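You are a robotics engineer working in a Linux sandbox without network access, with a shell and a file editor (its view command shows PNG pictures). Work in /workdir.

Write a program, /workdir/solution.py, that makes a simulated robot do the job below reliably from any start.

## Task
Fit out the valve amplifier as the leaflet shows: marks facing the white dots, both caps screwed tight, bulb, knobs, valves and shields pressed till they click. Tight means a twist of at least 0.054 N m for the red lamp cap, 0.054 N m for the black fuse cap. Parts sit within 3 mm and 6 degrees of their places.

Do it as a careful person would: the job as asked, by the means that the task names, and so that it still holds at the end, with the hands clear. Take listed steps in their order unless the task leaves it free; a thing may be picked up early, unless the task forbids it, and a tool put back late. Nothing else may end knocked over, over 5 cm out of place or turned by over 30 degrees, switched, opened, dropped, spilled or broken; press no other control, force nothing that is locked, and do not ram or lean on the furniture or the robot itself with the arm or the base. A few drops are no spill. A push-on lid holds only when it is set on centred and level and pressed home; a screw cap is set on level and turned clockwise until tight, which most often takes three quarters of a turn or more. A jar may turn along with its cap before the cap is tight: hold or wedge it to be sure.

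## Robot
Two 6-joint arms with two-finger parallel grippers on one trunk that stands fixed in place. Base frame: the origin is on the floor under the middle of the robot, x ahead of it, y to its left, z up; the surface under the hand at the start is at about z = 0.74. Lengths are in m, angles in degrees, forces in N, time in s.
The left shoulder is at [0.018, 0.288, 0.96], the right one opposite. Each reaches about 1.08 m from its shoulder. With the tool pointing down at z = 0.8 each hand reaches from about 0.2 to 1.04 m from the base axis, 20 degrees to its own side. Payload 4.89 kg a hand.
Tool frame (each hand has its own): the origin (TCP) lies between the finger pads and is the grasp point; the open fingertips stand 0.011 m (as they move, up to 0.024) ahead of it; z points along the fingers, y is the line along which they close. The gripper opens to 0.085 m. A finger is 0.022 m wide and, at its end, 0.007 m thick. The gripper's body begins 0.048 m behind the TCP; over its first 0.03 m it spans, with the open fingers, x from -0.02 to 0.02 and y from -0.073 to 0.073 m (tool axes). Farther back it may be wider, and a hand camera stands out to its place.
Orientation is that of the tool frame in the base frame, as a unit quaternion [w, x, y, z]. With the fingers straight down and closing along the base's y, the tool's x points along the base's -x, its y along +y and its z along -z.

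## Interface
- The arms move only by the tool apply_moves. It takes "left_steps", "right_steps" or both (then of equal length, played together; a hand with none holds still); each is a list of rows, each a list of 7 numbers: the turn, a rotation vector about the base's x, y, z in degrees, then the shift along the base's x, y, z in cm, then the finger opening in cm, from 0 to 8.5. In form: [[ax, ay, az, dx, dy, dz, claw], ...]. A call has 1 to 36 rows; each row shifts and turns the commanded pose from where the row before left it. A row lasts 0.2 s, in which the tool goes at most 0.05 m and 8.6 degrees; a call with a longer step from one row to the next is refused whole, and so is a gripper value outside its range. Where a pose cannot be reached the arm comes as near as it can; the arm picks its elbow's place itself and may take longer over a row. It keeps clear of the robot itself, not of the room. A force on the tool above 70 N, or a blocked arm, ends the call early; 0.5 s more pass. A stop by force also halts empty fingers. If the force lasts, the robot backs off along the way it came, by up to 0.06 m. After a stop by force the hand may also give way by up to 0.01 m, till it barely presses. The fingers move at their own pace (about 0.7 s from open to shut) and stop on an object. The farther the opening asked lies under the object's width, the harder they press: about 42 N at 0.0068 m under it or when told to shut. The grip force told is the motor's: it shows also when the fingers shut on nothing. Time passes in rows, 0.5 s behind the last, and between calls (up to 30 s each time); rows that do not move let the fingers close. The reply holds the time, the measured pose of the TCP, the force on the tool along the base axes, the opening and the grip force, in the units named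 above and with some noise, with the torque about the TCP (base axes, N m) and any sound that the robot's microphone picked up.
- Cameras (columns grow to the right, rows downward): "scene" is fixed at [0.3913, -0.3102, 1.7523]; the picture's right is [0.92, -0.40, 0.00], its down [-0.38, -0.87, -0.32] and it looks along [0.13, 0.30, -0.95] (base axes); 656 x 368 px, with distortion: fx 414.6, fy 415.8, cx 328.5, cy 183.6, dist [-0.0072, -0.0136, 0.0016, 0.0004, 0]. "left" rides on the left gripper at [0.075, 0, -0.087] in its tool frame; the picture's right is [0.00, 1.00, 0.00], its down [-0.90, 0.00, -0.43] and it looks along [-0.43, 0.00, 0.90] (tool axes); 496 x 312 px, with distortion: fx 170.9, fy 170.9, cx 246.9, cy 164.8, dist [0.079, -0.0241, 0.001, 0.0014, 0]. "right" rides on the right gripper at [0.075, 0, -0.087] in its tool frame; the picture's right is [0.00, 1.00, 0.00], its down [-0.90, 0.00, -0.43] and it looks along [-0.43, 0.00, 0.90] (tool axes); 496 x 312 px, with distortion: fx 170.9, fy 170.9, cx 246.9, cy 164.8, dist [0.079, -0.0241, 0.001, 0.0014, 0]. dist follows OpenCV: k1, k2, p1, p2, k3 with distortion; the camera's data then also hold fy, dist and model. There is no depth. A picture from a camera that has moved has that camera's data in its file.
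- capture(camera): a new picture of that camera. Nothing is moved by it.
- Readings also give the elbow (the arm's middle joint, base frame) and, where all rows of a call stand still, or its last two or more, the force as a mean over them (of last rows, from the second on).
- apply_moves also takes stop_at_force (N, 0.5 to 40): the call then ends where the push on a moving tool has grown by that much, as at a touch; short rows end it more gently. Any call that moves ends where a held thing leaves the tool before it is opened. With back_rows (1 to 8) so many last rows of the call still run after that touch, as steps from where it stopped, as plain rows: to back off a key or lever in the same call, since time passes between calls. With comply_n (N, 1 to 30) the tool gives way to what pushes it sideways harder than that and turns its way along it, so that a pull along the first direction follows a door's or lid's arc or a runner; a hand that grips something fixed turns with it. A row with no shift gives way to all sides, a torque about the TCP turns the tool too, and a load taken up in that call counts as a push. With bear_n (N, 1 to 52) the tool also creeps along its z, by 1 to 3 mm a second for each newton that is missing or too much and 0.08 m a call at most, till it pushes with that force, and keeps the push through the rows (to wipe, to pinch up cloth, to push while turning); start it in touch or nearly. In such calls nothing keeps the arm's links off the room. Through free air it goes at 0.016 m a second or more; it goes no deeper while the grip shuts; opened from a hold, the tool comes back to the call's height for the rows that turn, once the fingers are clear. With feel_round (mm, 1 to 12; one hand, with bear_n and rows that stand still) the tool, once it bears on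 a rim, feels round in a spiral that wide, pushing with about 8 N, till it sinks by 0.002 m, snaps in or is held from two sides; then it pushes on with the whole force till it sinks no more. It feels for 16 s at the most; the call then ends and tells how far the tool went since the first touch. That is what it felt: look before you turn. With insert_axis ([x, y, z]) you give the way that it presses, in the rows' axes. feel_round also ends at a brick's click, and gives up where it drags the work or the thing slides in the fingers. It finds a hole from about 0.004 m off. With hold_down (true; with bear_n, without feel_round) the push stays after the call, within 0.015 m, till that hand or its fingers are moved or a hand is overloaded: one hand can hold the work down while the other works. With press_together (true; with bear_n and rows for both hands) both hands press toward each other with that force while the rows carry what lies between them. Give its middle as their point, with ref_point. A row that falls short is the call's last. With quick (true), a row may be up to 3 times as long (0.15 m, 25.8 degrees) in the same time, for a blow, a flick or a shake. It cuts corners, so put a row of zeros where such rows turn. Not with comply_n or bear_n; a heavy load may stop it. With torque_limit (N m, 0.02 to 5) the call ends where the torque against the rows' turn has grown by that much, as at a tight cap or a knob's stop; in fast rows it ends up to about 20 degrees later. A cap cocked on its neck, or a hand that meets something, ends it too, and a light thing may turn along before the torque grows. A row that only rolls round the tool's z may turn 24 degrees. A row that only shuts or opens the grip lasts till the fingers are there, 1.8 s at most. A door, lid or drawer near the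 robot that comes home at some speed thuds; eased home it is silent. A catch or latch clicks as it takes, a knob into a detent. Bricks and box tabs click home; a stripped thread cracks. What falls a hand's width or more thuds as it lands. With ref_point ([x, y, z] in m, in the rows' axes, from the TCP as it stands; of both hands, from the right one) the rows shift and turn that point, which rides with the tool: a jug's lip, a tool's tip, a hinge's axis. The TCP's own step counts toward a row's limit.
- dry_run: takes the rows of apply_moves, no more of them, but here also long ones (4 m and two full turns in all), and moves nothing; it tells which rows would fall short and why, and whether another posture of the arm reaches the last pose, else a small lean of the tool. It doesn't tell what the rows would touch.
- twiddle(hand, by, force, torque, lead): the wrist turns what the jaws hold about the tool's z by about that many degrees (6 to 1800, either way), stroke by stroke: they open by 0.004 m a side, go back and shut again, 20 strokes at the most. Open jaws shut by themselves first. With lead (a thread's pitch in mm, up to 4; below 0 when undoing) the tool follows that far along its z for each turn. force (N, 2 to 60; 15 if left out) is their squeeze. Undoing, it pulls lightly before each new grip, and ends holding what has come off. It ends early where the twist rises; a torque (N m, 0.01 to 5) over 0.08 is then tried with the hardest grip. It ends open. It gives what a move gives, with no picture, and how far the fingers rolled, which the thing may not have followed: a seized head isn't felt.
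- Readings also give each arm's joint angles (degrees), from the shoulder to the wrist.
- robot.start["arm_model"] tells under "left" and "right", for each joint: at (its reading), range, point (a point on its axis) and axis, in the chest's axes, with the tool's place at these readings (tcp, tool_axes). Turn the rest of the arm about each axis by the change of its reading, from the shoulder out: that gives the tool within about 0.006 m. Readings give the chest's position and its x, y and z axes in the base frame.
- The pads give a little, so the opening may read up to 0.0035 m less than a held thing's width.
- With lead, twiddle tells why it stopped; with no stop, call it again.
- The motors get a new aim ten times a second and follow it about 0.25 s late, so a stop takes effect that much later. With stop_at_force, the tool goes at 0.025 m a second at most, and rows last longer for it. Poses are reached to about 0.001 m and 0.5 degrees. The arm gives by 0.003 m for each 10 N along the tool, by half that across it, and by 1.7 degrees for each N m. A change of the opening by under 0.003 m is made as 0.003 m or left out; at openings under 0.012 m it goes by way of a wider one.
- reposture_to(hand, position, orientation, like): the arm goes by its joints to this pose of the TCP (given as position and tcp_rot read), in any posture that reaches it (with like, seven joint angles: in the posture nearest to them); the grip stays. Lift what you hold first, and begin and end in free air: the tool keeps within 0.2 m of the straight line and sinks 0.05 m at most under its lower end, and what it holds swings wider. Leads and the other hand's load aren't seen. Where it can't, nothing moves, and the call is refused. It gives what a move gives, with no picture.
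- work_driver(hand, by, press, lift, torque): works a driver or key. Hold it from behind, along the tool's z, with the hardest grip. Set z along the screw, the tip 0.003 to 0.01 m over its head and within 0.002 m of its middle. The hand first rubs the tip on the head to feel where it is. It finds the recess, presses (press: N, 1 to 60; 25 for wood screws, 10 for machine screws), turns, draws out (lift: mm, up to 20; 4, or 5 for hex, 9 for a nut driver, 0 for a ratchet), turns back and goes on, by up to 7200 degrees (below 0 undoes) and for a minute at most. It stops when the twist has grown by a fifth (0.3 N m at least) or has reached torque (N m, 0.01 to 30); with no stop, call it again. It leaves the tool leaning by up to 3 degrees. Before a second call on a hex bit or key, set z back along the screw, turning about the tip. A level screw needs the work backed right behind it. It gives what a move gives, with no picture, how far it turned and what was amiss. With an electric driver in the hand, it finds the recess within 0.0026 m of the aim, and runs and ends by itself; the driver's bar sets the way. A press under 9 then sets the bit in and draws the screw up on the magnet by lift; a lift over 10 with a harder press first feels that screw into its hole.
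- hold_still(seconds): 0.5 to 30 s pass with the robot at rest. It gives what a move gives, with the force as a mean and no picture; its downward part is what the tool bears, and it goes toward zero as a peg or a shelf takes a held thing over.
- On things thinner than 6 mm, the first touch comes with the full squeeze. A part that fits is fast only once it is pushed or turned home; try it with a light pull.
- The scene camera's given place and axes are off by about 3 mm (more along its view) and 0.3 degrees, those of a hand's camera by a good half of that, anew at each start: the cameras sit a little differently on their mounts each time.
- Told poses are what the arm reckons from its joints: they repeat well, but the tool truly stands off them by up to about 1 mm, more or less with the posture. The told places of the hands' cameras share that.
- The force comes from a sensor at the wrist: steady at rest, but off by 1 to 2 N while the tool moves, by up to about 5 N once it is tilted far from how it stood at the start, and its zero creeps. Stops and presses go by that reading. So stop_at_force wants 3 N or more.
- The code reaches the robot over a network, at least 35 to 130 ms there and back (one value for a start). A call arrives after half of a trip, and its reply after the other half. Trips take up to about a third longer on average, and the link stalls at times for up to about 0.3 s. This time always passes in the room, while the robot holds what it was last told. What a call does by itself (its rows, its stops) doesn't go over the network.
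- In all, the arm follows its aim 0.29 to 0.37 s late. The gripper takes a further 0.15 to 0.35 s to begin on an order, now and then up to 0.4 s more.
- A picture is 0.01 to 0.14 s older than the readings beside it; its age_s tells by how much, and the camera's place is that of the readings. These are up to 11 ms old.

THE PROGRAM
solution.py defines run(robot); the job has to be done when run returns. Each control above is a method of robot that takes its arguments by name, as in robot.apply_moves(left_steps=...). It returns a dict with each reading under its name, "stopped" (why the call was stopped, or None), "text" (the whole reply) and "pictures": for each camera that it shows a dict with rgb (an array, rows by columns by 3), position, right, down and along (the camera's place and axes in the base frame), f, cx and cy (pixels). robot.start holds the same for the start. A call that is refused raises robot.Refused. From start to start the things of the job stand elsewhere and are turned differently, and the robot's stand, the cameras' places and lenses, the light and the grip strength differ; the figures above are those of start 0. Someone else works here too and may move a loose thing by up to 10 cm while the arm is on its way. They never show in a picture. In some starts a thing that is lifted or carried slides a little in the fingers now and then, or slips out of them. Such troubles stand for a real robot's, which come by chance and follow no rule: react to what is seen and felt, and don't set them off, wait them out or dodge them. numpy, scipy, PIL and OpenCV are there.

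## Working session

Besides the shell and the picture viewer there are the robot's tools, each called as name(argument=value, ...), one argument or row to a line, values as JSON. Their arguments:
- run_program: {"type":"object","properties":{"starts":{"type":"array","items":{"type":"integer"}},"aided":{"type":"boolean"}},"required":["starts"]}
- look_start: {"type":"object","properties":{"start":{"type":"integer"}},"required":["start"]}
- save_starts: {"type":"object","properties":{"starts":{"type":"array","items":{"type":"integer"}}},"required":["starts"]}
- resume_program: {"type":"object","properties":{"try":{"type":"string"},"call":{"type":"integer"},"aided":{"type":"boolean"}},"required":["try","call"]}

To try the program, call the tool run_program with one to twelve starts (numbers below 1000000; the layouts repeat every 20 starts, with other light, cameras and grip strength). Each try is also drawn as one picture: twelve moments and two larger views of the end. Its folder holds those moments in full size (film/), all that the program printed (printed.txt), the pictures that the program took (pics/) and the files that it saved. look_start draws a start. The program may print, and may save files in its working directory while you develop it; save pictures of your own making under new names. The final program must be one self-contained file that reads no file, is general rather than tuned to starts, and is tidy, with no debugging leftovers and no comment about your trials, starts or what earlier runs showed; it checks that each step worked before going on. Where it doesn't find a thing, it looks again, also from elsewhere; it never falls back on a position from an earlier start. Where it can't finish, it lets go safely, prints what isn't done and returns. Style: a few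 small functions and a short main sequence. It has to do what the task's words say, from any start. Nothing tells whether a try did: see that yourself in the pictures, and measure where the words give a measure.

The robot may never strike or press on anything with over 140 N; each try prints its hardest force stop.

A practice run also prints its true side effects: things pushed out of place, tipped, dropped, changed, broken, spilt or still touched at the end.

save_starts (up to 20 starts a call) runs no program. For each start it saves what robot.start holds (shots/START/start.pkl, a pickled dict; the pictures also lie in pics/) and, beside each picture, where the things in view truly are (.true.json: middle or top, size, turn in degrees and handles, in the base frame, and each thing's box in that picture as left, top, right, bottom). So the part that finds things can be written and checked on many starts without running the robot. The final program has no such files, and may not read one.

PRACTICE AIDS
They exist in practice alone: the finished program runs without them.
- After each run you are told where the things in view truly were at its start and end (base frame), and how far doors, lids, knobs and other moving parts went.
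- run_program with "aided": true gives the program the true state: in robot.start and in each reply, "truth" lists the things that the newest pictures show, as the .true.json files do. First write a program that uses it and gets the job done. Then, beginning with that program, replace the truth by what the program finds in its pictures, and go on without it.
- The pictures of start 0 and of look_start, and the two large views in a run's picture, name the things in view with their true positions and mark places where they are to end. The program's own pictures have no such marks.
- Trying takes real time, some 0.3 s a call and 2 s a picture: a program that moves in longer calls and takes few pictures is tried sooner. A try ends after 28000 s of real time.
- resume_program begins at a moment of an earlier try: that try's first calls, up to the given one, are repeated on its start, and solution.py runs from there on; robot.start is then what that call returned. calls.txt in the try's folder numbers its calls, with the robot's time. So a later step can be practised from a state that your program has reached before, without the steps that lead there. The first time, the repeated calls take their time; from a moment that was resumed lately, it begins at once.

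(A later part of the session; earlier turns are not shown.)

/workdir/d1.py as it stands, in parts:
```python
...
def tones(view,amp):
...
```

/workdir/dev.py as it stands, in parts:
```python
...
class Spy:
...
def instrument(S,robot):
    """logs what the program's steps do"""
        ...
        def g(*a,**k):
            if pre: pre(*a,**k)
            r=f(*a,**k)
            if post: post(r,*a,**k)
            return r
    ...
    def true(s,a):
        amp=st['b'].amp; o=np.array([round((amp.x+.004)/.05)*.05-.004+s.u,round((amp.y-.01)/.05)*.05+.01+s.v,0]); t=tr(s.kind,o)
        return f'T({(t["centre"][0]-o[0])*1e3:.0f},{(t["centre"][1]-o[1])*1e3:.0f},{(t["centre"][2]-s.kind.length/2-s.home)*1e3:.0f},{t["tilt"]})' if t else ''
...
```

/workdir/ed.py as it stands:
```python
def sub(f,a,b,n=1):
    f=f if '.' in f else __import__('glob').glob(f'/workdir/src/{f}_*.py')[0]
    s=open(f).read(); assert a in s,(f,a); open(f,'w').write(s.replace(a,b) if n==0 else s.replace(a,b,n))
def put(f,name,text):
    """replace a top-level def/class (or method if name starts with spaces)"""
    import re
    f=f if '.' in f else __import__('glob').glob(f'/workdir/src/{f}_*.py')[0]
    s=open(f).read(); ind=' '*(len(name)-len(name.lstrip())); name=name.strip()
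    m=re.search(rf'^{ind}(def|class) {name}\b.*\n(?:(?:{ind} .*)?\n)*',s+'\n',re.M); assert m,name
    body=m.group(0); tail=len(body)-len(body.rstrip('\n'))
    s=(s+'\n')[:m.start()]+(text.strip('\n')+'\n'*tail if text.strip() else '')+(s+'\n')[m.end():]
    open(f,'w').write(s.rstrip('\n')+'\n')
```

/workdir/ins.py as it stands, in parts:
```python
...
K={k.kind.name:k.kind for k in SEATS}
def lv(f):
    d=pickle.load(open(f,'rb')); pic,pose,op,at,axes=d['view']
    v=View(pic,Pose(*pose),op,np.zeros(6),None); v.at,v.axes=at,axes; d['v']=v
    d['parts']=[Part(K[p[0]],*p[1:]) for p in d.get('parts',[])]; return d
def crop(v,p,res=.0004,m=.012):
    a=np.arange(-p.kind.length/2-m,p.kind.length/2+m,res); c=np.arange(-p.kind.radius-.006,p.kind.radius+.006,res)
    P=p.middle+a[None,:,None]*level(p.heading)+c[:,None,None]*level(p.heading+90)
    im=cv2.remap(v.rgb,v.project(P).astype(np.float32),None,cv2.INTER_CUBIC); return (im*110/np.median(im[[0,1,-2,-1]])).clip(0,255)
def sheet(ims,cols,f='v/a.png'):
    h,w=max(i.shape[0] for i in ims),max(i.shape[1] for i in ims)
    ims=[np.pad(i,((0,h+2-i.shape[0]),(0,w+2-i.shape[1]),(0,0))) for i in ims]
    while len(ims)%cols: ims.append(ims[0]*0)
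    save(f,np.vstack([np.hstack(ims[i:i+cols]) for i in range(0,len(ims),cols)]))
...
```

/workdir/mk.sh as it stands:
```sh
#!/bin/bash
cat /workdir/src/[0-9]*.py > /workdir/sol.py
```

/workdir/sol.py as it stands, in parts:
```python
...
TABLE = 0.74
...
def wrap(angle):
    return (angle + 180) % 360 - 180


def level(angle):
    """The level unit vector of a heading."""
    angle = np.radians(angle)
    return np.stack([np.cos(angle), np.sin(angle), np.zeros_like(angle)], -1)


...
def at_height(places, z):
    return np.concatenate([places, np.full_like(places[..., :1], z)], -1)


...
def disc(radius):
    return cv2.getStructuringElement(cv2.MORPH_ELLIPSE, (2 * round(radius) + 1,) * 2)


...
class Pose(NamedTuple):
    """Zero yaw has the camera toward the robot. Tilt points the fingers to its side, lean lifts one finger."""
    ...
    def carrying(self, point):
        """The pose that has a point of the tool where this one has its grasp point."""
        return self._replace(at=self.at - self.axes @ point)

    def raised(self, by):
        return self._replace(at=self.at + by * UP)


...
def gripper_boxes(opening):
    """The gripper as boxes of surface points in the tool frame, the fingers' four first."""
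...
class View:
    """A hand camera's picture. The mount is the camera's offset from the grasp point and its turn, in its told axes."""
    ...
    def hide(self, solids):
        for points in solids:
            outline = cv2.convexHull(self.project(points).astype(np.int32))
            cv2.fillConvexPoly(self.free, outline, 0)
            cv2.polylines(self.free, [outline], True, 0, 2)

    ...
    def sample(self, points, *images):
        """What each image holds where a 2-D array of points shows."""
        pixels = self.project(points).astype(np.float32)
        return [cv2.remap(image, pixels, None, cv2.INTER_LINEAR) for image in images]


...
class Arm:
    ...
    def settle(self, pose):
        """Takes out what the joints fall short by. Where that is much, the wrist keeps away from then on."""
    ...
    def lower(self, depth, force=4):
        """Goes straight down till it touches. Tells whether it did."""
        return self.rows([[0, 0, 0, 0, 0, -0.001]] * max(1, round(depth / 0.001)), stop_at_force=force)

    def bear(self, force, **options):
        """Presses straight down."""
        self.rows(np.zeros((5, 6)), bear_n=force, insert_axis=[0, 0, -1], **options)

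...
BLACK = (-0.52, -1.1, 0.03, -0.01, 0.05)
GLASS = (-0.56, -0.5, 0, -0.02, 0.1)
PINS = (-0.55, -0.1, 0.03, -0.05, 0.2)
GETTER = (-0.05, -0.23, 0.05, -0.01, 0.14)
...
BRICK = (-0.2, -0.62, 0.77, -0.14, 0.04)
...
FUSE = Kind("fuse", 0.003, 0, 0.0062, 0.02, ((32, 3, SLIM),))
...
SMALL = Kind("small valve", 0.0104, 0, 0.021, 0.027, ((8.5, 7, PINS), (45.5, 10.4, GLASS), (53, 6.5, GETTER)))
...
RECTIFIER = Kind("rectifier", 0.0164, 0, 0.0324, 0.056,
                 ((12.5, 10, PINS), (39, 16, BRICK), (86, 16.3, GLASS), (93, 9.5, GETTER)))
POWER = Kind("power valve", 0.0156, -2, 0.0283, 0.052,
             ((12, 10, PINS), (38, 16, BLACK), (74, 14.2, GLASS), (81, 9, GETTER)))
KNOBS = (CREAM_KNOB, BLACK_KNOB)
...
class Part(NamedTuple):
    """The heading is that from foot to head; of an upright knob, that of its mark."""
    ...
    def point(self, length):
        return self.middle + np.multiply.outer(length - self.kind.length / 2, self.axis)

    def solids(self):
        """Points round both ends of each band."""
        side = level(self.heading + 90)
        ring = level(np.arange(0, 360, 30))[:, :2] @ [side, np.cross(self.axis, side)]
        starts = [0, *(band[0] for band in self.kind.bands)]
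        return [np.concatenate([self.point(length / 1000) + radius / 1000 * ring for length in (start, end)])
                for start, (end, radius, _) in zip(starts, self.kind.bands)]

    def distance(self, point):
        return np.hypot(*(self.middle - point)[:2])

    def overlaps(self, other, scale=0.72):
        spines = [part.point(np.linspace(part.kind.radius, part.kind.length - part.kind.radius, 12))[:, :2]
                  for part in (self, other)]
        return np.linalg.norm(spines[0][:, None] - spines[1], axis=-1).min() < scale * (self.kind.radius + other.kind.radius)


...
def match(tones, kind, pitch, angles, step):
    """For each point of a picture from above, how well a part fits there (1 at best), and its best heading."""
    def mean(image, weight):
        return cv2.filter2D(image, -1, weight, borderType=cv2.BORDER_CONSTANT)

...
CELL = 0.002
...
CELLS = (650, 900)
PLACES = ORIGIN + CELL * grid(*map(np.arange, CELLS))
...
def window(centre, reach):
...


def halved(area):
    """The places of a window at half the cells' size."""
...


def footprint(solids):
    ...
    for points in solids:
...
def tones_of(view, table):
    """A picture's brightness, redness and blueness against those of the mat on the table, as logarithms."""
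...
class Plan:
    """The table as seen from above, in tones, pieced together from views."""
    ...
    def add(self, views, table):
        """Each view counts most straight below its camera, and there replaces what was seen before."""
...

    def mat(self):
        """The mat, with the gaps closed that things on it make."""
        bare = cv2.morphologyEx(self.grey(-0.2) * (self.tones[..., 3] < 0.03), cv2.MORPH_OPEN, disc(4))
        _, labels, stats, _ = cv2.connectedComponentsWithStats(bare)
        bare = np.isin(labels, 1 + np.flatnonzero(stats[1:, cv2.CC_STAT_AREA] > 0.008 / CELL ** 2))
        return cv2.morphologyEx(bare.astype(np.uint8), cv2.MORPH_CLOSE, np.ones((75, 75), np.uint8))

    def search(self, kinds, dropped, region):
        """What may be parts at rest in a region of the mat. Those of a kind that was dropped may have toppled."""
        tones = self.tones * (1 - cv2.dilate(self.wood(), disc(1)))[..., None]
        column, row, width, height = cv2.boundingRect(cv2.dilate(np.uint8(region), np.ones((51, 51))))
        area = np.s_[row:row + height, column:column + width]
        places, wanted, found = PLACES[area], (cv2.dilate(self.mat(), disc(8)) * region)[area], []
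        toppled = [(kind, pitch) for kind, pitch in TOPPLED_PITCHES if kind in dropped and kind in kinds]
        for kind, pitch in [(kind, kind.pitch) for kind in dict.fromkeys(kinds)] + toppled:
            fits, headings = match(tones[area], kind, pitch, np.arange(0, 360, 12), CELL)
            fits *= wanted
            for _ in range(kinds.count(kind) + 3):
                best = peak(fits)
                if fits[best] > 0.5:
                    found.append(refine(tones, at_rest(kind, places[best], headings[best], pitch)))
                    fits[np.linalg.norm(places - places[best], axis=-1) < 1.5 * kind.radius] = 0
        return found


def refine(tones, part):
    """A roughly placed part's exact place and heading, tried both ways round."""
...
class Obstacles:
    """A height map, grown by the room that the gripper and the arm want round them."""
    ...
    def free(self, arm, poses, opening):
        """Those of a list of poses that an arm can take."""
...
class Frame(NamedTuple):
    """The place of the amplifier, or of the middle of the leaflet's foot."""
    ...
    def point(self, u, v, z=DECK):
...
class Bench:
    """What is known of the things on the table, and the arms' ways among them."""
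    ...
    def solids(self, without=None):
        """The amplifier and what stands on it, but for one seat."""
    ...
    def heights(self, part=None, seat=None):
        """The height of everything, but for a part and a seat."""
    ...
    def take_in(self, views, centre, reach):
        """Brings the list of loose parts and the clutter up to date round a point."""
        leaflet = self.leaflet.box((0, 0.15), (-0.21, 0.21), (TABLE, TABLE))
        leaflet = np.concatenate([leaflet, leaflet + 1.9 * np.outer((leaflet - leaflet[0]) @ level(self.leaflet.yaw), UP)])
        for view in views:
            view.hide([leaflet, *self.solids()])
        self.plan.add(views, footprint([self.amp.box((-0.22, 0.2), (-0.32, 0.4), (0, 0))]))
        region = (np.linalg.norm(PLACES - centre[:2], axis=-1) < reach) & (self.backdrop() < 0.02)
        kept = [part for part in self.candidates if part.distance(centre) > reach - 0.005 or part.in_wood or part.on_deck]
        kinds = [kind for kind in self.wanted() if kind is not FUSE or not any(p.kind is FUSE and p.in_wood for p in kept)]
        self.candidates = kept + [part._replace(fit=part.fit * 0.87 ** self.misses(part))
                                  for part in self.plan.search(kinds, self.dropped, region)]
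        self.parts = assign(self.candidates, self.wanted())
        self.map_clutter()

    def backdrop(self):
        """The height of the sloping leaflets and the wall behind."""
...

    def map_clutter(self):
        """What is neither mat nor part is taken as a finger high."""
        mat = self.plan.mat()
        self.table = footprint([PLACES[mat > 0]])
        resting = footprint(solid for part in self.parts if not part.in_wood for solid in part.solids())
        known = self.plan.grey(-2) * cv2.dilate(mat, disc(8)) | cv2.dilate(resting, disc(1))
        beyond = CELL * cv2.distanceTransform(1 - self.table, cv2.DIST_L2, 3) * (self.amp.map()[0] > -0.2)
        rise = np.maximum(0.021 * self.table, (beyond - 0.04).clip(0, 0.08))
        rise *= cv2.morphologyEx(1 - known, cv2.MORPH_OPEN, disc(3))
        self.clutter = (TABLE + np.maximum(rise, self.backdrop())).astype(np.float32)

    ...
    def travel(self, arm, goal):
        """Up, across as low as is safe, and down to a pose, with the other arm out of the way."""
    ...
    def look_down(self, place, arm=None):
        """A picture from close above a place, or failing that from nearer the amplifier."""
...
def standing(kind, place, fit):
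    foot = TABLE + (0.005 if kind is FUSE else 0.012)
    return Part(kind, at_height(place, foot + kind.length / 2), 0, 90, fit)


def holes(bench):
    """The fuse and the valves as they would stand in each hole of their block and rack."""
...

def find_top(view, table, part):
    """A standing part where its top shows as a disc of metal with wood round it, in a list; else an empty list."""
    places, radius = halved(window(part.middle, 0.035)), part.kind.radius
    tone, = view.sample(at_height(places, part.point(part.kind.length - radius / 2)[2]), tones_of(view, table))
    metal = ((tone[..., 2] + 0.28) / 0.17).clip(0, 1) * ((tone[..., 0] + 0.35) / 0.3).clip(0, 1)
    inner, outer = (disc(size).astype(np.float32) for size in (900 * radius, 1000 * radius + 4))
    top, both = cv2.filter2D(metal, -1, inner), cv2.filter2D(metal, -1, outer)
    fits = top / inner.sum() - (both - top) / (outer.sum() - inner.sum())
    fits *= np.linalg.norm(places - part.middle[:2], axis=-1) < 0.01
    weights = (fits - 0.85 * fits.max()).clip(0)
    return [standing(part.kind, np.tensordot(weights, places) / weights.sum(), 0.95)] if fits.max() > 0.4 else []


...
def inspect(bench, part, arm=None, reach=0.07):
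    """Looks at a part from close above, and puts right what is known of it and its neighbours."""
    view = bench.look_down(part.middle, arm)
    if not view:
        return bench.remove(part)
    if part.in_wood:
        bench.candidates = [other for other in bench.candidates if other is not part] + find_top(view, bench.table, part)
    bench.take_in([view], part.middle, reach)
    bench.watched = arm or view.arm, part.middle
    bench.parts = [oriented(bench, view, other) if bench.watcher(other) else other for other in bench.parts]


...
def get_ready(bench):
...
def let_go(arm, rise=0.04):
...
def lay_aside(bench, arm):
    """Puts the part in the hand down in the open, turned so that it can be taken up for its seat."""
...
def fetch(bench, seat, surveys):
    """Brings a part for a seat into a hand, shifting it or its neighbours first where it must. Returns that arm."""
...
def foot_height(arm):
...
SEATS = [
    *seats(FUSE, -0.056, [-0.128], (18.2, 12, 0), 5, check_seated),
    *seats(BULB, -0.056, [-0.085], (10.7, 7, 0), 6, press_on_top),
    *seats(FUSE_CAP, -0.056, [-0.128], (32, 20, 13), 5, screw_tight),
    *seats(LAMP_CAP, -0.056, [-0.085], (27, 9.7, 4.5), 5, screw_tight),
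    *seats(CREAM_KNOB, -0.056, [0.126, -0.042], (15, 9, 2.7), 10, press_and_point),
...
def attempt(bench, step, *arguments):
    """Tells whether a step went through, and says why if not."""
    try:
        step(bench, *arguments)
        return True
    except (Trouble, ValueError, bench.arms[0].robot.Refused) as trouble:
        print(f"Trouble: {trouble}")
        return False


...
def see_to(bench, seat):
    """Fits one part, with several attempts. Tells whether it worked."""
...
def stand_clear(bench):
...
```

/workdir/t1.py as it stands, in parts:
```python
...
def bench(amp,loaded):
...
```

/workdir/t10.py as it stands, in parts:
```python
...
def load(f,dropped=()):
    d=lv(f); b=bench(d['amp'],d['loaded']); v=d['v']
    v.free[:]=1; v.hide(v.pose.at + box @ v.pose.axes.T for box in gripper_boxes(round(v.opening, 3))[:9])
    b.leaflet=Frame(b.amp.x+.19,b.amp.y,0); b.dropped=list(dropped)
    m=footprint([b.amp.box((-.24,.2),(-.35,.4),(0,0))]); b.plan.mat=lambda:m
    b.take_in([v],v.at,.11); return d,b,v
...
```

```bash
cd /workdir && cat > t12.py <<'E'
from ins import *
ims={'rectifier':[],'power valve':[]}
for f in sorted(glob.glob('runs/026_start*/insp*.pkl')):
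    d=lv(f)
    for p in d['parts']:
        if p.kind.name in ims and not p.in_wood and p.fit>.75:
            t=[t for t in d['truth'] if t['name'].startswith(p.kind.name) and np.hypot(*(t['centre']-p.middle)[:2])<.01]
            if t: ims[p.kind.name].append(crop(d['v'],p._replace(middle=np.array(t[0]['centre'])),res=.0002,m=.01))
out=[]
for k,v in ims.items():
    m=np.mean(v,0); 
    for im in (m,v[0].copy()):
        im=np.ascontiguousarray(im)
        for e in [0]+[b[0] for b in K[k].bands]: cv2.line(im,(int((10+e)*5),0),(int((10+e)*5),25),(0,255,0),1)
        out.append(im)
sheet(out,2)
E
python3 t12.py
cat > t13.py <<'E'
from t1 import *
import time
def views(d):
    out=[]
    for pic,pose,op,at,axes in d['views']:
        v=View(pic,Pose(*pose),op,np.zeros(6),None); v.at,v.axes=at,axes; v.free[:]=1; v.hide(v.pose.at + box @ v.pose.axes.T for box in gripper_boxes(round(v.opening, 3))[:9]); out.append(v)
    return out
if __name__=='__main__':
  ims=[]
  for s in (2,22):
    b=None
    for n in (1,2,3):
        d=pickle.load(open(f'runs/027_start{s}/survey_{n}.pkl','rb')); b=b or bench(d['amp'],d['loaded']); b.leaflet=Frame(*d['leaflet']); b.candidates=[]
        t=time.time(); b.take_in(views(d),b.amp.point(0,0),.5); at=np.array([.539,.124,.75])
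        print(s,n,round(time.time()-t),[(p.kind.name,round(float(p.fit),2)) for p in b.candidates if p.distance(at)<.02],'|',[round(float(p.fit),2) for p in b.candidates if p.kind is SMALL], match(b.plan.tones[window(at,.05)],SMALL,0,np.arange(0,360,12),CELL)[0][22:28,22:28].max().round(2))
        w=window(at,.07); T=b.plan.tones[w]; im=np.exp(T[...,0])[...,None]*110*np.exp(np.dstack([T[...,1],0*T[...,1],T[...,2]])); ims.append(cv2.resize(im[::-1,::-1].clip(0,255),None,fx=4,fy=4,interpolation=0))
  sheet(ims,3,'v/b.png')
E
python3 t13.py
```

```text
2 1 28 [] | [0.82, 0.79, 0.7, 0.68, 0.69, 0.68] 0.6
2 2 28 [] | [0.89, 0.8, 0.71, 0.71, 0.69, 0.69] 0.71
2 3 28 [('fuse', 0.66), ('black knob', 0.53), ('small valve', 0.74), ('power valve', 0.64)] | [0.85, 0.81, 0.73, 0.74, 0.72, 0.7] 0.72
22 1 27 [] | [0.82, 0.8, 0.71, 0.68, 0.69, 0.68] 0.61
22 2 27 [] | [0.88, 0.81, 0.72, 0.7, 0.68, 0.67] 0.74
22 3 27 [('fuse', 0.63), ('fuse', 0.61), ('small valve', 0.78)] | [0.86, 0.82, 0.78, 0.74, 0.72, 0.71] 0.74
```

View /workdir/v/a.png

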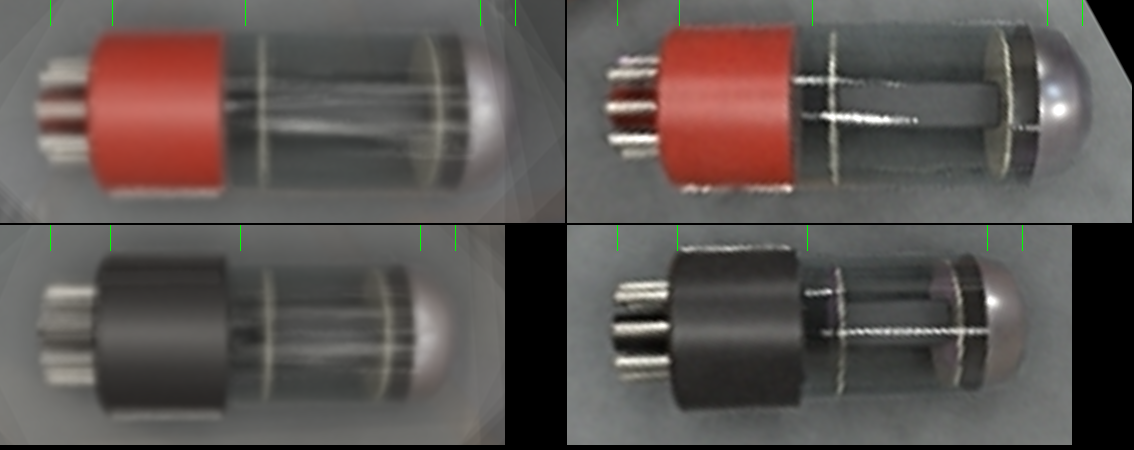

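View /workdir/v/b.png

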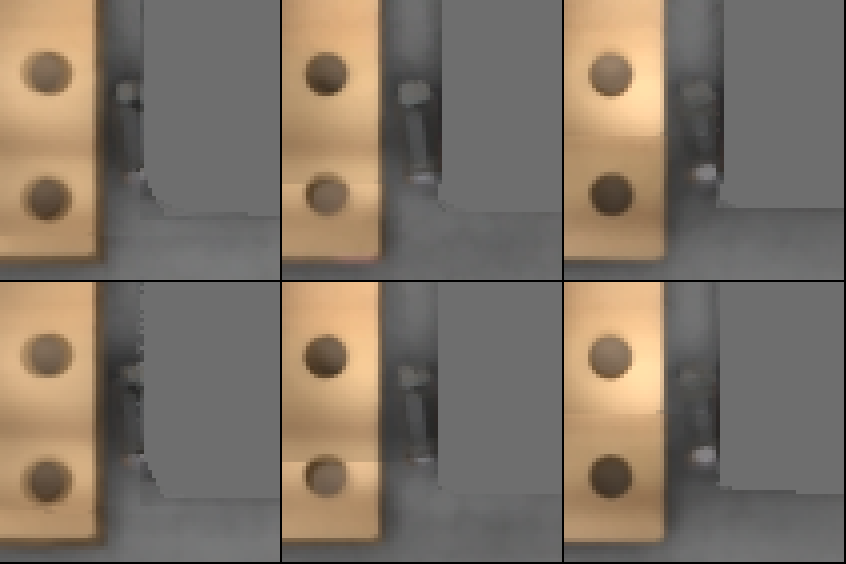

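```bash
cd /workdir && python3 - <<'E'
from ed import *
sub('2',"((12.5, 10, PINS), (39, 16, BRICK), (86, 16.3, GLASS), (93, 9.5, GETTER))","((8.5, 10, PINS), (35, 16, BRICK), (84, 16.3, GLASS), (93, 9.5, GETTER))")
sub('2',"((12, 10, PINS), (38, 16, BLACK), (74, 14.2, GLASS), (81, 9, GETTER))","((10, 10, PINS), (36, 16, BLACK), (73, 14.2, GLASS), (81, 9, GETTER))")
sub('3','''    def mat(self):
        """The mat, with the gaps closed that things on it make."""''','''    def mat(self, covered):
        """The mat, with an area where it is known to be covered, and with the gaps closed that things on it make."""''')
sub('3',"cv2.morphologyEx(bare.astype(np.uint8), cv2.MORPH_CLOSE","cv2.morphologyEx(bare | covered, cv2.MORPH_CLOSE")
sub('3',"PLACES[area], (cv2.dilate(self.mat(), disc(8)) * region)[area], []","PLACES[area], region[area], []")
sub('3',"cv2.dilate(np.uint8(region), np.ones((51, 51)))","cv2.dilate(region, np.ones((51, 51)))")
sub('3',"range(kinds.count(kind) + 3)","range(kinds.count(kind) + 5)")
sub('3',"""        region = (np.linalg.norm(PLACES - centre[:2], axis=-1) < reach) & (self.backdrop() < 0.02)
""","""        mat = self.plan.mat(footprint(self.solids()))
        region = cv2.dilate(mat, disc(8)) * (np.linalg.norm(PLACES - centre[:2], axis=-1) < reach) * (self.backdrop() < 0.02)
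""")
sub('3',"        self.map_clutter()\n","        self.map_clutter(mat)\n")
sub('3','''    def map_clutter(self):
        """What is neither mat nor part is taken as a finger high."""
        mat = self.plan.mat()
''','''    def map_clutter(self, mat):
        """What is neither mat nor part is taken as a finger high."""
''')
sub('3','''        tones = self.tones * (1 - cv2''','''        if not region.any():
            return []
        tones = self.tones * (1 - cv2''')
E
./mk.sh; sed -i 's/b.plan.mat=lambda:/b.plan.mat=lambda c:/' t5.py t10.py; python3 t13.py &
cat > t14.py <<'E'
from t10 import *
E={}
for f in sorted(glob.glob('runs/026_start11[2-7]/insp*.pkl')):
    d=lv(f)
    for p in d['parts']:
        if p.kind in (RECTIFIER,POWER) and not p.in_wood and p.fit>.7:
            t=[t for t in d['truth'] if t['name'].startswith(p.kind.name) and np.hypot(*(t['centre']-p.middle)[:2])<.01]
            if not t: continue
            b=bench(d['amp'],d['loaded']); b.plan.add([d['v']],np.ones(CELLS,np.uint8)); q=refine(b.plan.tones,p)
            E.setdefault(p.kind.name,[]).append([1e3*(q.middle-t[0]['centre'])@level(q.heading),q.fit,p.fit,abs(wrap(q.heading-p.heading))])
for k,v in E.items(): print(k,len(v),np.percentile(v,[0,50,100],axis=0).round(2))
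E
python3 t14.py; wait
```

```text
rectifier 10 [[-2.16  0.9   0.9   1.  ]
 [-1.31  0.92  0.92  1.  ]
 [ 0.31  0.93  0.92  1.  ]]
power valve 19 [[-3.7   0.69  0.72  1.  ]
 [-0.88  0.85  0.85  1.  ]
 [ 0.46  0.87  0.87  3.  ]]
2 1 24 [('small valve', 0.71)] | [0.82, 0.79, 0.71, 0.7, 0.68, 0.69, 0.68, 0.68] 0.6
2 2 24 [('fuse', 0.69), ('black knob', 0.51), ('small valve', 0.72), ('power valve', 0.66)] | [0.89, 0.8, 0.72, 0.71, 0.71, 0.69, 0.69, 0.77] 0.71
2 3 24 [('fuse', 0.66), ('fuse cap', 0.69), ('black knob', 0.53), ('small valve', 0.74), ('power valve', 0.63)] | [0.85, 0.81, 0.73, 0.74, 0.72, 0.7, 0.7, 0.69] 0.72
22 1 24 [('small valve', 0.72), ('small valve', 0.67)] | [0.82, 0.8, 0.72, 0.71, 0.68, 0.69, 0.68, 0.67] 0.61
22 2 19 [('fuse', 0.66), ('black knob', 0.53), ('small valve', 0.76), ('power valve', 0.64)] | [0.88, 0.81, 0.76, 0.72, 0.7, 0.68, 0.67, 0.76] 0.74
22 3 18 [('fuse', 0.63), ('fuse', 0.61), ('small valve', 0.78)] | [0.86, 0.82, 0.78, 0.74, 0.72, 0.71, 0.7, 0.72] 0.74
```

```bash
cd /workdir && python3 - <<'E'
from ed import *
sub('2',"((8.5, 10, PINS), (35, 16, BRICK), (84, 16.3, GLASS)","((7.5, 10, PINS), (34, 16, BRICK), (83, 16.3, GLASS)")
sub('6',"(Trouble, ValueError, bench","(Trouble, ValueError, cv2.error, bench")
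E
./mk.sh; python3 - <<'E'
import json,glob,numpy as np
for s in range(20):
    T={}
    for f in glob.glob(f'/workdir/shots/{s}/pics/*.true.json'):
        for t in json.load(open(f))['things']: T[(t['name'],tuple(t['centre']))]=t
    print(s,len(T),[(n,c[2],t['tilt']) for (n,c),t in T.items() if ('valve' in n and t['tilt']<45) or ('knob' in n and t['tilt']>5) or ('cap' in n and t['tilt']<45) or ('mains' in n and t['tilt']>5) or ('bulb' in n and t['tilt']<45)], sorted({n for n,c in T if not any(k in n for k in ('valve','knob','cap','fuse','bulb'))}))
E
```

```text
0 16 [] []
1 16 [] []
2 16 [] []
3 16 [('small valve', 0.778, 0)] []
4 16 [] []
5 16 [] []
6 16 [] []
7 16 [] []
8 16 [] []
9 16 [] []
10 16 [] []
11 16 [] []
12 16 [] []
13 16 [] []
14 16 [] []
15 16 [] []
16 16 [] []
17 16 [] []
18 16 [] []
19 16 [] []
```

```bash
cd /workdir && cat > solution.py <<'E'
import sys; sys.path.insert(0,'/workdir')
import dev, sol, numpy as np
from sol import *
def run(robot):
    spy=dev.instrument(sol,robot); S=sol; b=Bench(spy); S.get_ready(b)
    H=[h for h in holes(b) if h.kind is POWER]; print([h.middle.round(3) for h in H]); put=[]
    for seat,h in ((SEATS[15],H[0]),(SEATS[16],H[2]),(SEATS[16],H[1])):
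        arm=S.fetch(b,seat,[]); g=arm.held
        u,v=(h.middle[:2]-b.amp[:2])
        o=Obstacles(b.heights(),0.002); tilt=g.pose.tilt+g.part.pitch-90
        poses=o.free(arm,[Pose(at_height(h.middle[:2],TABLE+.012),y,tilt).carrying(g.foot) for y in (0,30,-30,60,-60,90,-90)],.04)
        if not poses: print('no pose'); S.lay_aside(b,arm); continue
        home=poses[0]; b.travel(arm,home.raised(.03)); arm.settle(home.raised(.03)); arm.lower(.04); arm.bear(5,feel_round=4); print(seat.kind.name,foot_height(arm)); let_go(arm,.06)
        p=standing(seat.kind,h.middle[:2],.95); put.append(p); b.candidates.append(p._replace(fit=.1)); b.parts=[q for q in b.parts if not q.in_wood or q.kind is FUSE]
        v=b.look_down(h.middle); print([(t['name'],np.round(t['centre'],4),t['tilt']) for t in spy.truth if np.hypot(*(np.array(t['centre'])-h.middle)[:2])<.03])
    S.stand_clear(b); print('MARK',spy.n)
    b.plan=Plan(); b.candidates=[]; b.parts=[]; b.clutter[:]=TABLE+.12; S.get_ready(b)
    print([(p.kind.name,p.middle.round(3),round(p.fit,2)) for p in b.parts if p.kind.length>.07 or p.in_wood])
    for s in SEATS[15:]: print(S.see_to(b,s))
    S.stand_clear(b)
E
```

```text
(no output)
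```

run_program(
  starts=[4,9],
  aided=true,
)

```text
start 4: the program ran to its end; ended at 1538 s after 596 calls; force stops 0; side effects: large valve1 broken; picture: runs/028_start4/film.png
truly, at the start (base frame, m): mains fuse middle [0.841, -0.315, 0.761], turned -65.0 degrees; small valve middle [0.756, 0.329, 0.75], turned 173.0 degrees; valve shield middle [0.555, -0.06, 0.755], turned -101.0 degrees; small valve middle [0.721, 0.349, 0.75], turned -116.0 degrees; valve shield middle [0.61, -0.239, 0.755], turned 155.0 degrees; small valve middle [0.79, 0.266, 0.75], turned 108.0 degrees; valve shield middle [0.83, -0.054, 0.755], turned -86.0 degrees; power valve middle [0.472, 0.015, 0.755], turned -59.0 degrees; power valve middle [0.525, 0.267, 0.756], turned -107.0 degrees; rectifier valve middle [0.504, 0.17, 0.756], turned -84.0 degrees; cream amplifier knob middle [0.508, -0.275, 0.749], turned 157.0 degrees; black amplifier knob middle [0.556, 0.028, 0.749], turned -29.0 degrees; black amplifier knob middle [0.849, 0.061, 0.749], turned -177.0 degrees; black amplifier knob middle [0.491, -0.18, 0.749], turned 137.0 degrees; cream amplifier knob middle [0.768, -0.261, 0.749], turned -123.0 degrees; pilot bulb middle [0.605, -0.335, 0.745], turned -38.0 degrees
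truly, at the end (base frame, m): mains fuse middle [0.841, -0.315, 0.761], turned -65.0 degrees; small valve middle [0.756, 0.329, 0.75], turned 173.0 degrees; valve shield middle [0.555, -0.06, 0.755], turned -101.0 degrees; small valve middle [0.721, 0.349, 0.75], turned -116.0 degrees; valve shield middle [0.61, -0.239, 0.755], turned 155.0 degrees; small valve middle [0.79, 0.266, 0.75], turned 108.0 degrees; valve shield middle [0.83, -0.054, 0.755], turned -86.0 degrees; power valve middle [-8.212, 2.123, -59.986], turned -172.0 degrees; power valve middle [0.697, -0.111, 0.833], turned -92.0 degrees; rectifier valve middle [0.696, -0.164, 0.839], turned -90.0 degrees; cream amplifier knob middle [0.508, -0.275, 0.749], turned 157.0 degrees; black amplifier knob middle [0.556, 0.028, 0.749], turned -29.0 degrees; black amplifier knob middle [0.849, 0.061, 0.749], turned -177.0 degrees; black amplifier knob middle [0.491, -0.18, 0.749], turned 137.0 degrees; cream amplifier knob middle [0.768, -0.261, 0.749], turned -123.0 degrees; pilot bulb middle [0.605, -0.335, 0.745], turned -38.0 degrees
[array([0.683, 0.17 , 0.792]), array([0.623, 0.174, 0.792]), array([0.563, 0.177, 0.792])]
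rectifier 0.7480763394420998
[('rectifier valve', array([0.683, 0.167, 0.794]), 0)]
power valve 0.7468751925506001
[('power valve', array([0.56 , 0.178, 0.788]), 0)]
power valve 0.747181250801796
[('power valve', array([0.622, 0.174, 0.788]), 0)]
MARK 157
[('fuse', array([ 0.841, -0.315,  0.761]), 0.95), ('power valve', array([0.68 , 0.169, 0.792]), 0.95), ('power valve', array([0.622, 0.174, 0.792]), 0.95)]
Trouble: the rectifier has slid in the fingers
Trouble: the stripe of the rectifier does not face its dot yet
True
True
Trouble: no power valve could be picked up
False

start 9: the program ran to its end; ended at 1201 s after 584 calls; force stops 0; side effects: none; picture: runs/028_start9/film.png
truly, at the start (base frame, m): mains fuse middle [0.579, -0.31, 0.761], turned -75.0 degrees; small valve middle [0.471, 0.29, 0.75], turned -119.0 degrees; valve shield middle [0.418, -0.026, 0.755], turned -79.0 degrees; small valve middle [0.735, 0.114, 0.75], turned 169.0 degrees; valve shield middle [0.411, -0.156, 0.755], turned -79.0 degrees; small valve middle [0.399, 0.034, 0.75], turned -38.0 degrees; valve shield middle [0.741, -0.184, 0.755], turned -161.0 degrees; power valve middle [0.741, 0.049, 0.756], turned -169.0 degrees; power valve middle [0.73, 0.209, 0.756], turned 84.0 degrees; rectifier valve middle [0.604, 0.307, 0.756], turned -71.0 degrees; cream amplifier knob middle [0.597, -0.233, 0.749], turned 125.0 degrees; black amplifier knob middle [0.449, -0.212, 0.749], turned -105.0 degrees; black amplifier knob middle [0.742, -0.011, 0.749], turned 68.0 degrees; black amplifier knob middle [0.417, 0.236, 0.749], turned -99.0 degrees; cream amplifier knob middle [0.476, 0.188, 0.749], turned -42.0 degrees; pilot bulb middle [0.75, -0.273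, 0.745], turned -82.0 degrees
truly, at the end (base frame, m): mains fuse middle [0.579, -0.31, 0.761], turned -75.0 degrees; small valve middle [0.471, 0.29, 0.75], turned -119.0 degrees; valve shield middle [0.418, -0.026, 0.755], turned -79.0 degrees; small valve middle [0.735, 0.114, 0.75], turned 169.0 degrees; valve shield middle [0.411, -0.156, 0.755], turned -79.0 degrees; small valve middle [0.399, 0.034, 0.75], turned -38.0 degrees; valve shield middle [0.741, -0.184, 0.755], turned -161.0 degrees; power valve middle [0.615, 0.18, 0.788], turned 170.0 degrees; power valve middle [0.554, 0.182, 0.788], turned 157.0 degrees; rectifier valve middle [0.596, -0.111, 0.838], turned -91.0 degrees; cream amplifier knob middle [0.597, -0.233, 0.749], turned 125.0 degrees; black amplifier knob middle [0.449, -0.212, 0.749], turned -105.0 degrees; black amplifier knob middle [0.742, -0.011, 0.749], turned 68.0 degrees; black amplifier knob middle [0.417, 0.236, 0.749], turned -99.0 degrees; cream amplifier knob middle [0.476, 0.188, 0.749], turned -42.0 degrees; pilot bulb middle [0.75, -0.273, 0.745], turned -82.0 degrees
[array([0.676, 0.179, 0.792]), array([0.616, 0.179, 0.792]), array([0.556, 0.179, 0.792])]
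rectifier 0.7468999929725542
[('rectifier valve', array([0.677, 0.178, 0.794]), 0)]
power valve 0.7467449086427708
[('power valve', array([0.554, 0.179, 0.788]), 0)]
power valve 0.7464412068087062
[('power valve', array([0.616, 0.179, 0.788]), 0)]
MARK 158
[('fuse', array([ 0.579, -0.31 ,  0.761]), 0.95), ('power valve', array([0.673, 0.18 , 0.792]), 0.95), ('power valve', array([0.615, 0.18 , 0.792]), 0.95)]
Trouble: no rectifier could be picked up
False
Trouble: the power valve did not click
False
False
```

```bash
cd /workdir && for s in 4 9; do grep -v '^  #' runs/028_start$s/log.txt | cut -c1-160 | grep 'INSPECT.*wood' | sed -n '5,12p'; done; cat > t15.py <<'E'
from t1 import *
def score(view,table,part):
    places, radius = halved(window(part.middle, 0.035)), part.kind.radius
    tone, = view.sample(at_height(places, part.point(part.kind.length - radius / 2)[2]), tones_of(view, table))
    metal = ((tone[..., 2] + 0.28) / 0.17).clip(0, 1) * ((tone[..., 0] + 0.35) / 0.3).clip(0, 1)
    inner, outer = (disc(size).astype(np.float32) for size in (900 * radius, 1000 * radius + 4))
    top, both = cv2.filter2D(metal, -1, inner), cv2.filter2D(metal, -1, outer)
    fits = top / inner.sum() - (both - top) / (outer.sum() - inner.sum())
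    fits *= np.linalg.norm(places - part.middle[:2], axis=-1) < 0.01
    return round(float(fits.max()),2)
ims=[]
for s in (4,9):
  for f in sorted(glob.glob(f'runs/028_start{s}/insp*.pkl')):
    d=lv(f); a=Part(K[d['asked'][0]],*d['asked'][1:]); t=[t for t in d['truth'] if np.hypot(*(t['centre']-a.middle)[:2])<.01 and t['tilt']<5]
    if a.in_wood and t and a.kind.length>.06 and len(ims)<6:
        print(f[-20:],a.kind.name,t[0]['name'],d['v'].at.round(3),[score(d['v'],np.ones(CELLS),standing(k,a.middle[:2],1)) for k in (POWER,RECTIFIER)]); ims.append(d['v'].rgb)
sheet(ims,2)
E
python3 t15.py
```

```text
INSPECT 10 power valve [0.682 0.167] h0 fit0.65 wood -> power valve [0.68  0.169] h0 fit0.95 wood
INSPECT 11 power valve [0.622 0.174] h0 fit0.65 wood -> power valve [0.622 0.174] h0 fit0.95 wood err[0.1 0.5] yaw-171.0
INSPECT 12 rectifier [0.563 0.181] h0 fit0.65 wood -> 
INSPECT 14 fuse [ 0.878 -0.298] h0 fit0.65 wood -> 
INSPECT 15 fuse [ 0.842 -0.315] h0 fit0.65 wood -> fuse [ 0.841 -0.315] h0 fit0.95 wood err[-0.1  0.2] yaw-65.0
INSPECT 16 power valve [0.682 0.167] h0 fit0.65 wood -> power valve [0.68 0.17] h0 fit0.95 wood
INSPECT 17 power valve [0.622 0.174] h0 fit0.65 wood -> power valve [0.622 0.175] h0 fit0.95 wood err[-0.   0.6] yaw-171.0
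INSPECT 18 rectifier [0.563 0.181] h0 fit0.65 wood -> 
INSPECT 10 power valve [0.675 0.177] h0 fit0.65 wood -> power valve [0.673 0.18 ] h0 fit0.95 wood
INSPECT 11 power valve [0.615 0.179] h0 fit0.65 wood -> power valve [0.615 0.18 ] h0 fit0.95 wood err[-0.7  0.6] yaw169.0
INSPECT 12 rectifier [0.555 0.182] h0 fit0.65 wood -> 
INSPECT 14 fuse [ 0.618 -0.301] h0 fit0.65 wood -> 
INSPECT 15 fuse [ 0.579 -0.311] h0 fit0.65 wood -> fuse [ 0.579 -0.311] h0 fit0.95 wood err[-0.5 -0.6] yaw-75.0
INSPECT 16 power valve [0.675 0.177] h0 fit0.65 wood -> power valve [0.673 0.18 ] h0 fit0.95 wood
INSPECT 17 power valve [0.615 0.18 ] h0 fit0.65 wood -> power valve [0.615 0.18 ] h0 fit0.95 wood err[-0.6  0.5] yaw169.0
INSPECT 18 rectifier [0.555 0.182] h0 fit0.65 wood -> 
_start4/insp_010.pkl power valve rectifier valve [0.685 0.167 0.906] [0.46, 0.54]
_start4/insp_011.pkl power valve power valve [0.621 0.173 0.911] [0.72, 0.52]
_start4/insp_012.pkl rectifier power valve [0.563 0.177 0.907] [0.5, 0.29]
_start4/insp_016.pkl power valve rectifier valve [0.683 0.169 0.907] [0.45, 0.5]
_start4/insp_017.pkl power valve power valve [0.62  0.173 0.913] [0.72, 0.53]
_start4/insp_021.pkl rectifier rectifier valve [0.685 0.17  0.907] [0.43, 0.51]
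```

View /workdir/v/a.png

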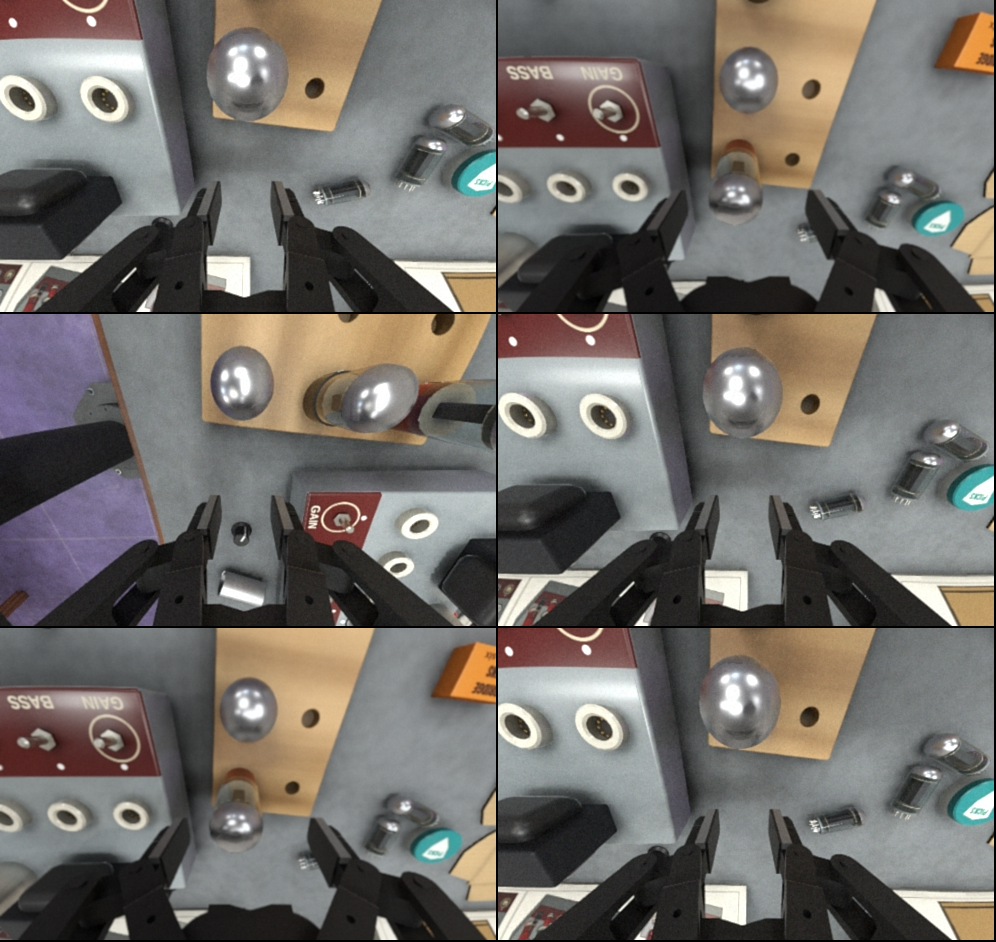

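```bash
cd /workdir && python3 - <<'E'
from ed import *
sub('4',"foot = TABLE + (0.005 if kind is FUSE else 0.012)","foot = TABLE + {FUSE: 0.005, SMALL: 0.012}.get(kind, 0.0075)")
put('4','find_top','''def find_top(view, table, part):
    """How well a standing part's top shows as a disc of metal with wood round it, and the part where it does best."""
    places, radius = halved(window(part.middle, 0.035)), part.kind.width / 2
    tone, = view.sample(at_height(places, part.point(part.kind.length - radius / 2)[2]), tones_of(view, table))
    metal = ((tone[..., 2] + 0.28) / 0.17).clip(0, 1) * ((tone[..., 0] + 0.35) / 0.3).clip(0, 1)
    inner, outer = (disc(size).astype(np.float32) for size in (900 * radius, 1000 * radius + 4))
    top, both = cv2.filter2D(metal, -1, inner), cv2.filter2D(metal, -1, outer)
    fits = top / inner.sum() - (both - top) / (outer.sum() - inner.sum())
    fits *= np.linalg.norm(places - part.middle[:2], axis=-1) < 0.01
    weights = (fits - 0.85 * fits.max()).clip(0) + 1e-9
    return fits.max(), standing(part.kind, np.tensordot(weights, places) / weights.sum(), 0.95)
''')
sub('4',"""        bench.candidates = [other for other in bench.candidates if other is not part] + find_top(view, bench.table, part)
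""","""        rivals = [other for other in bench.candidates if other.in_wood and other.overlaps(part)]
        score, best = max((find_top(view, bench.table, other) for other in [part, *rivals]), key=lambda found: found[0])
        bench.candidates = [other for other in bench.candidates if not (other.in_wood and other.overlaps(part))]
        bench.candidates += [best] if score > 0.35 else []
""")
E
./mk.sh; cat > t15.py <<'E'
from t1 import *
R={}
for f in sorted(glob.glob(f'runs/02[678]_start*/insp*.pkl')+glob.glob(f'runs/02[012]_start*3/insp*.pkl')):
    d=lv(f); a=Part(K[d['asked'][0]],*d['asked'][1:])
    if not a.in_wood: continue
    t=[t for t in d['truth'] if np.hypot(*(t['centre']-a.middle)[:2])<.012 and t['tilt']<5]
    r=[find_top(d['v'],np.ones(CELLS),standing(k,a.middle[:2],1)) for k in ((POWER,RECTIFIER) if a.kind.length>.06 else [a.kind])]
    R.setdefault((a.kind.length>.06 or a.kind.name,t[0]['name'] if t else None),[]).append([round(float(x[0]),2) for x in r]+([round(1e3*max(r,key=lambda x:x[0])[1].distance(t[0]['centre']),1)] if t else []))
for k,v in R.items(): print(k,len(v),v if len(v)<14 else np.percentile(v,[0,50,90,100],axis=0).T.tolist())
E
python3 t15.py
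```

```text
('fuse', 'mains fuse') 36 [[0.79, 0.86, 0.905, 0.92], [0.0, 0.6499999999999999, 1.2, 2.0]]
('small valve', None) 67 [[0.01, 0.04, 0.05, 0.05]]
('small valve', 'small valve') 9 [[0.84, np.float64(1.1)], [0.82, np.float64(1.1)], [0.78, np.float64(1.9)], [0.81, np.float64(1.9)], [0.78, np.float64(2.0)], [0.78, np.float64(2.0)], [0.78, np.float64(2.1)], [0.78, np.float64(2.0)], [0.77, np.float64(2.3)]]
('fuse', None) 15 [[0.01, 0.03, 0.14799999999999994, 0.28]]
(True, 'rectifier valve') 9 [[0.45, 0.57, np.float64(0.7)], [0.44, 0.52, np.float64(1.2)], [0.43, 0.54, np.float64(0.8)], [0.44, 0.57, np.float64(0.8)], [0.43, 0.44, np.float64(2.1)], [0.42, 0.42, np.float64(2.3)], [0.43, 0.44, np.float64(2.1)], [0.43, 0.43, np.float64(2.2)], [0.41, 0.4, np.float64(6.0)]]
(True, 'power valve') 14 [[0.55, 0.58, 0.6950000000000001, 0.71], [0.35, 0.41000000000000003, 0.54, 0.57], [0.2, 0.6499999999999999, 1.1500000000000006, 2.8]]
(True, None) 12 [[0.13, 0.06], [0.12, 0.05], [0.04, 0.08], [0.08, 0.02], [0.1, 0.07], [0.11, 0.06], [0.08, 0.04], [0.11, 0.07], [0.12, 0.06], [0.07, 0.01], [0.08, 0.06], [0.13, 0.07]]
```

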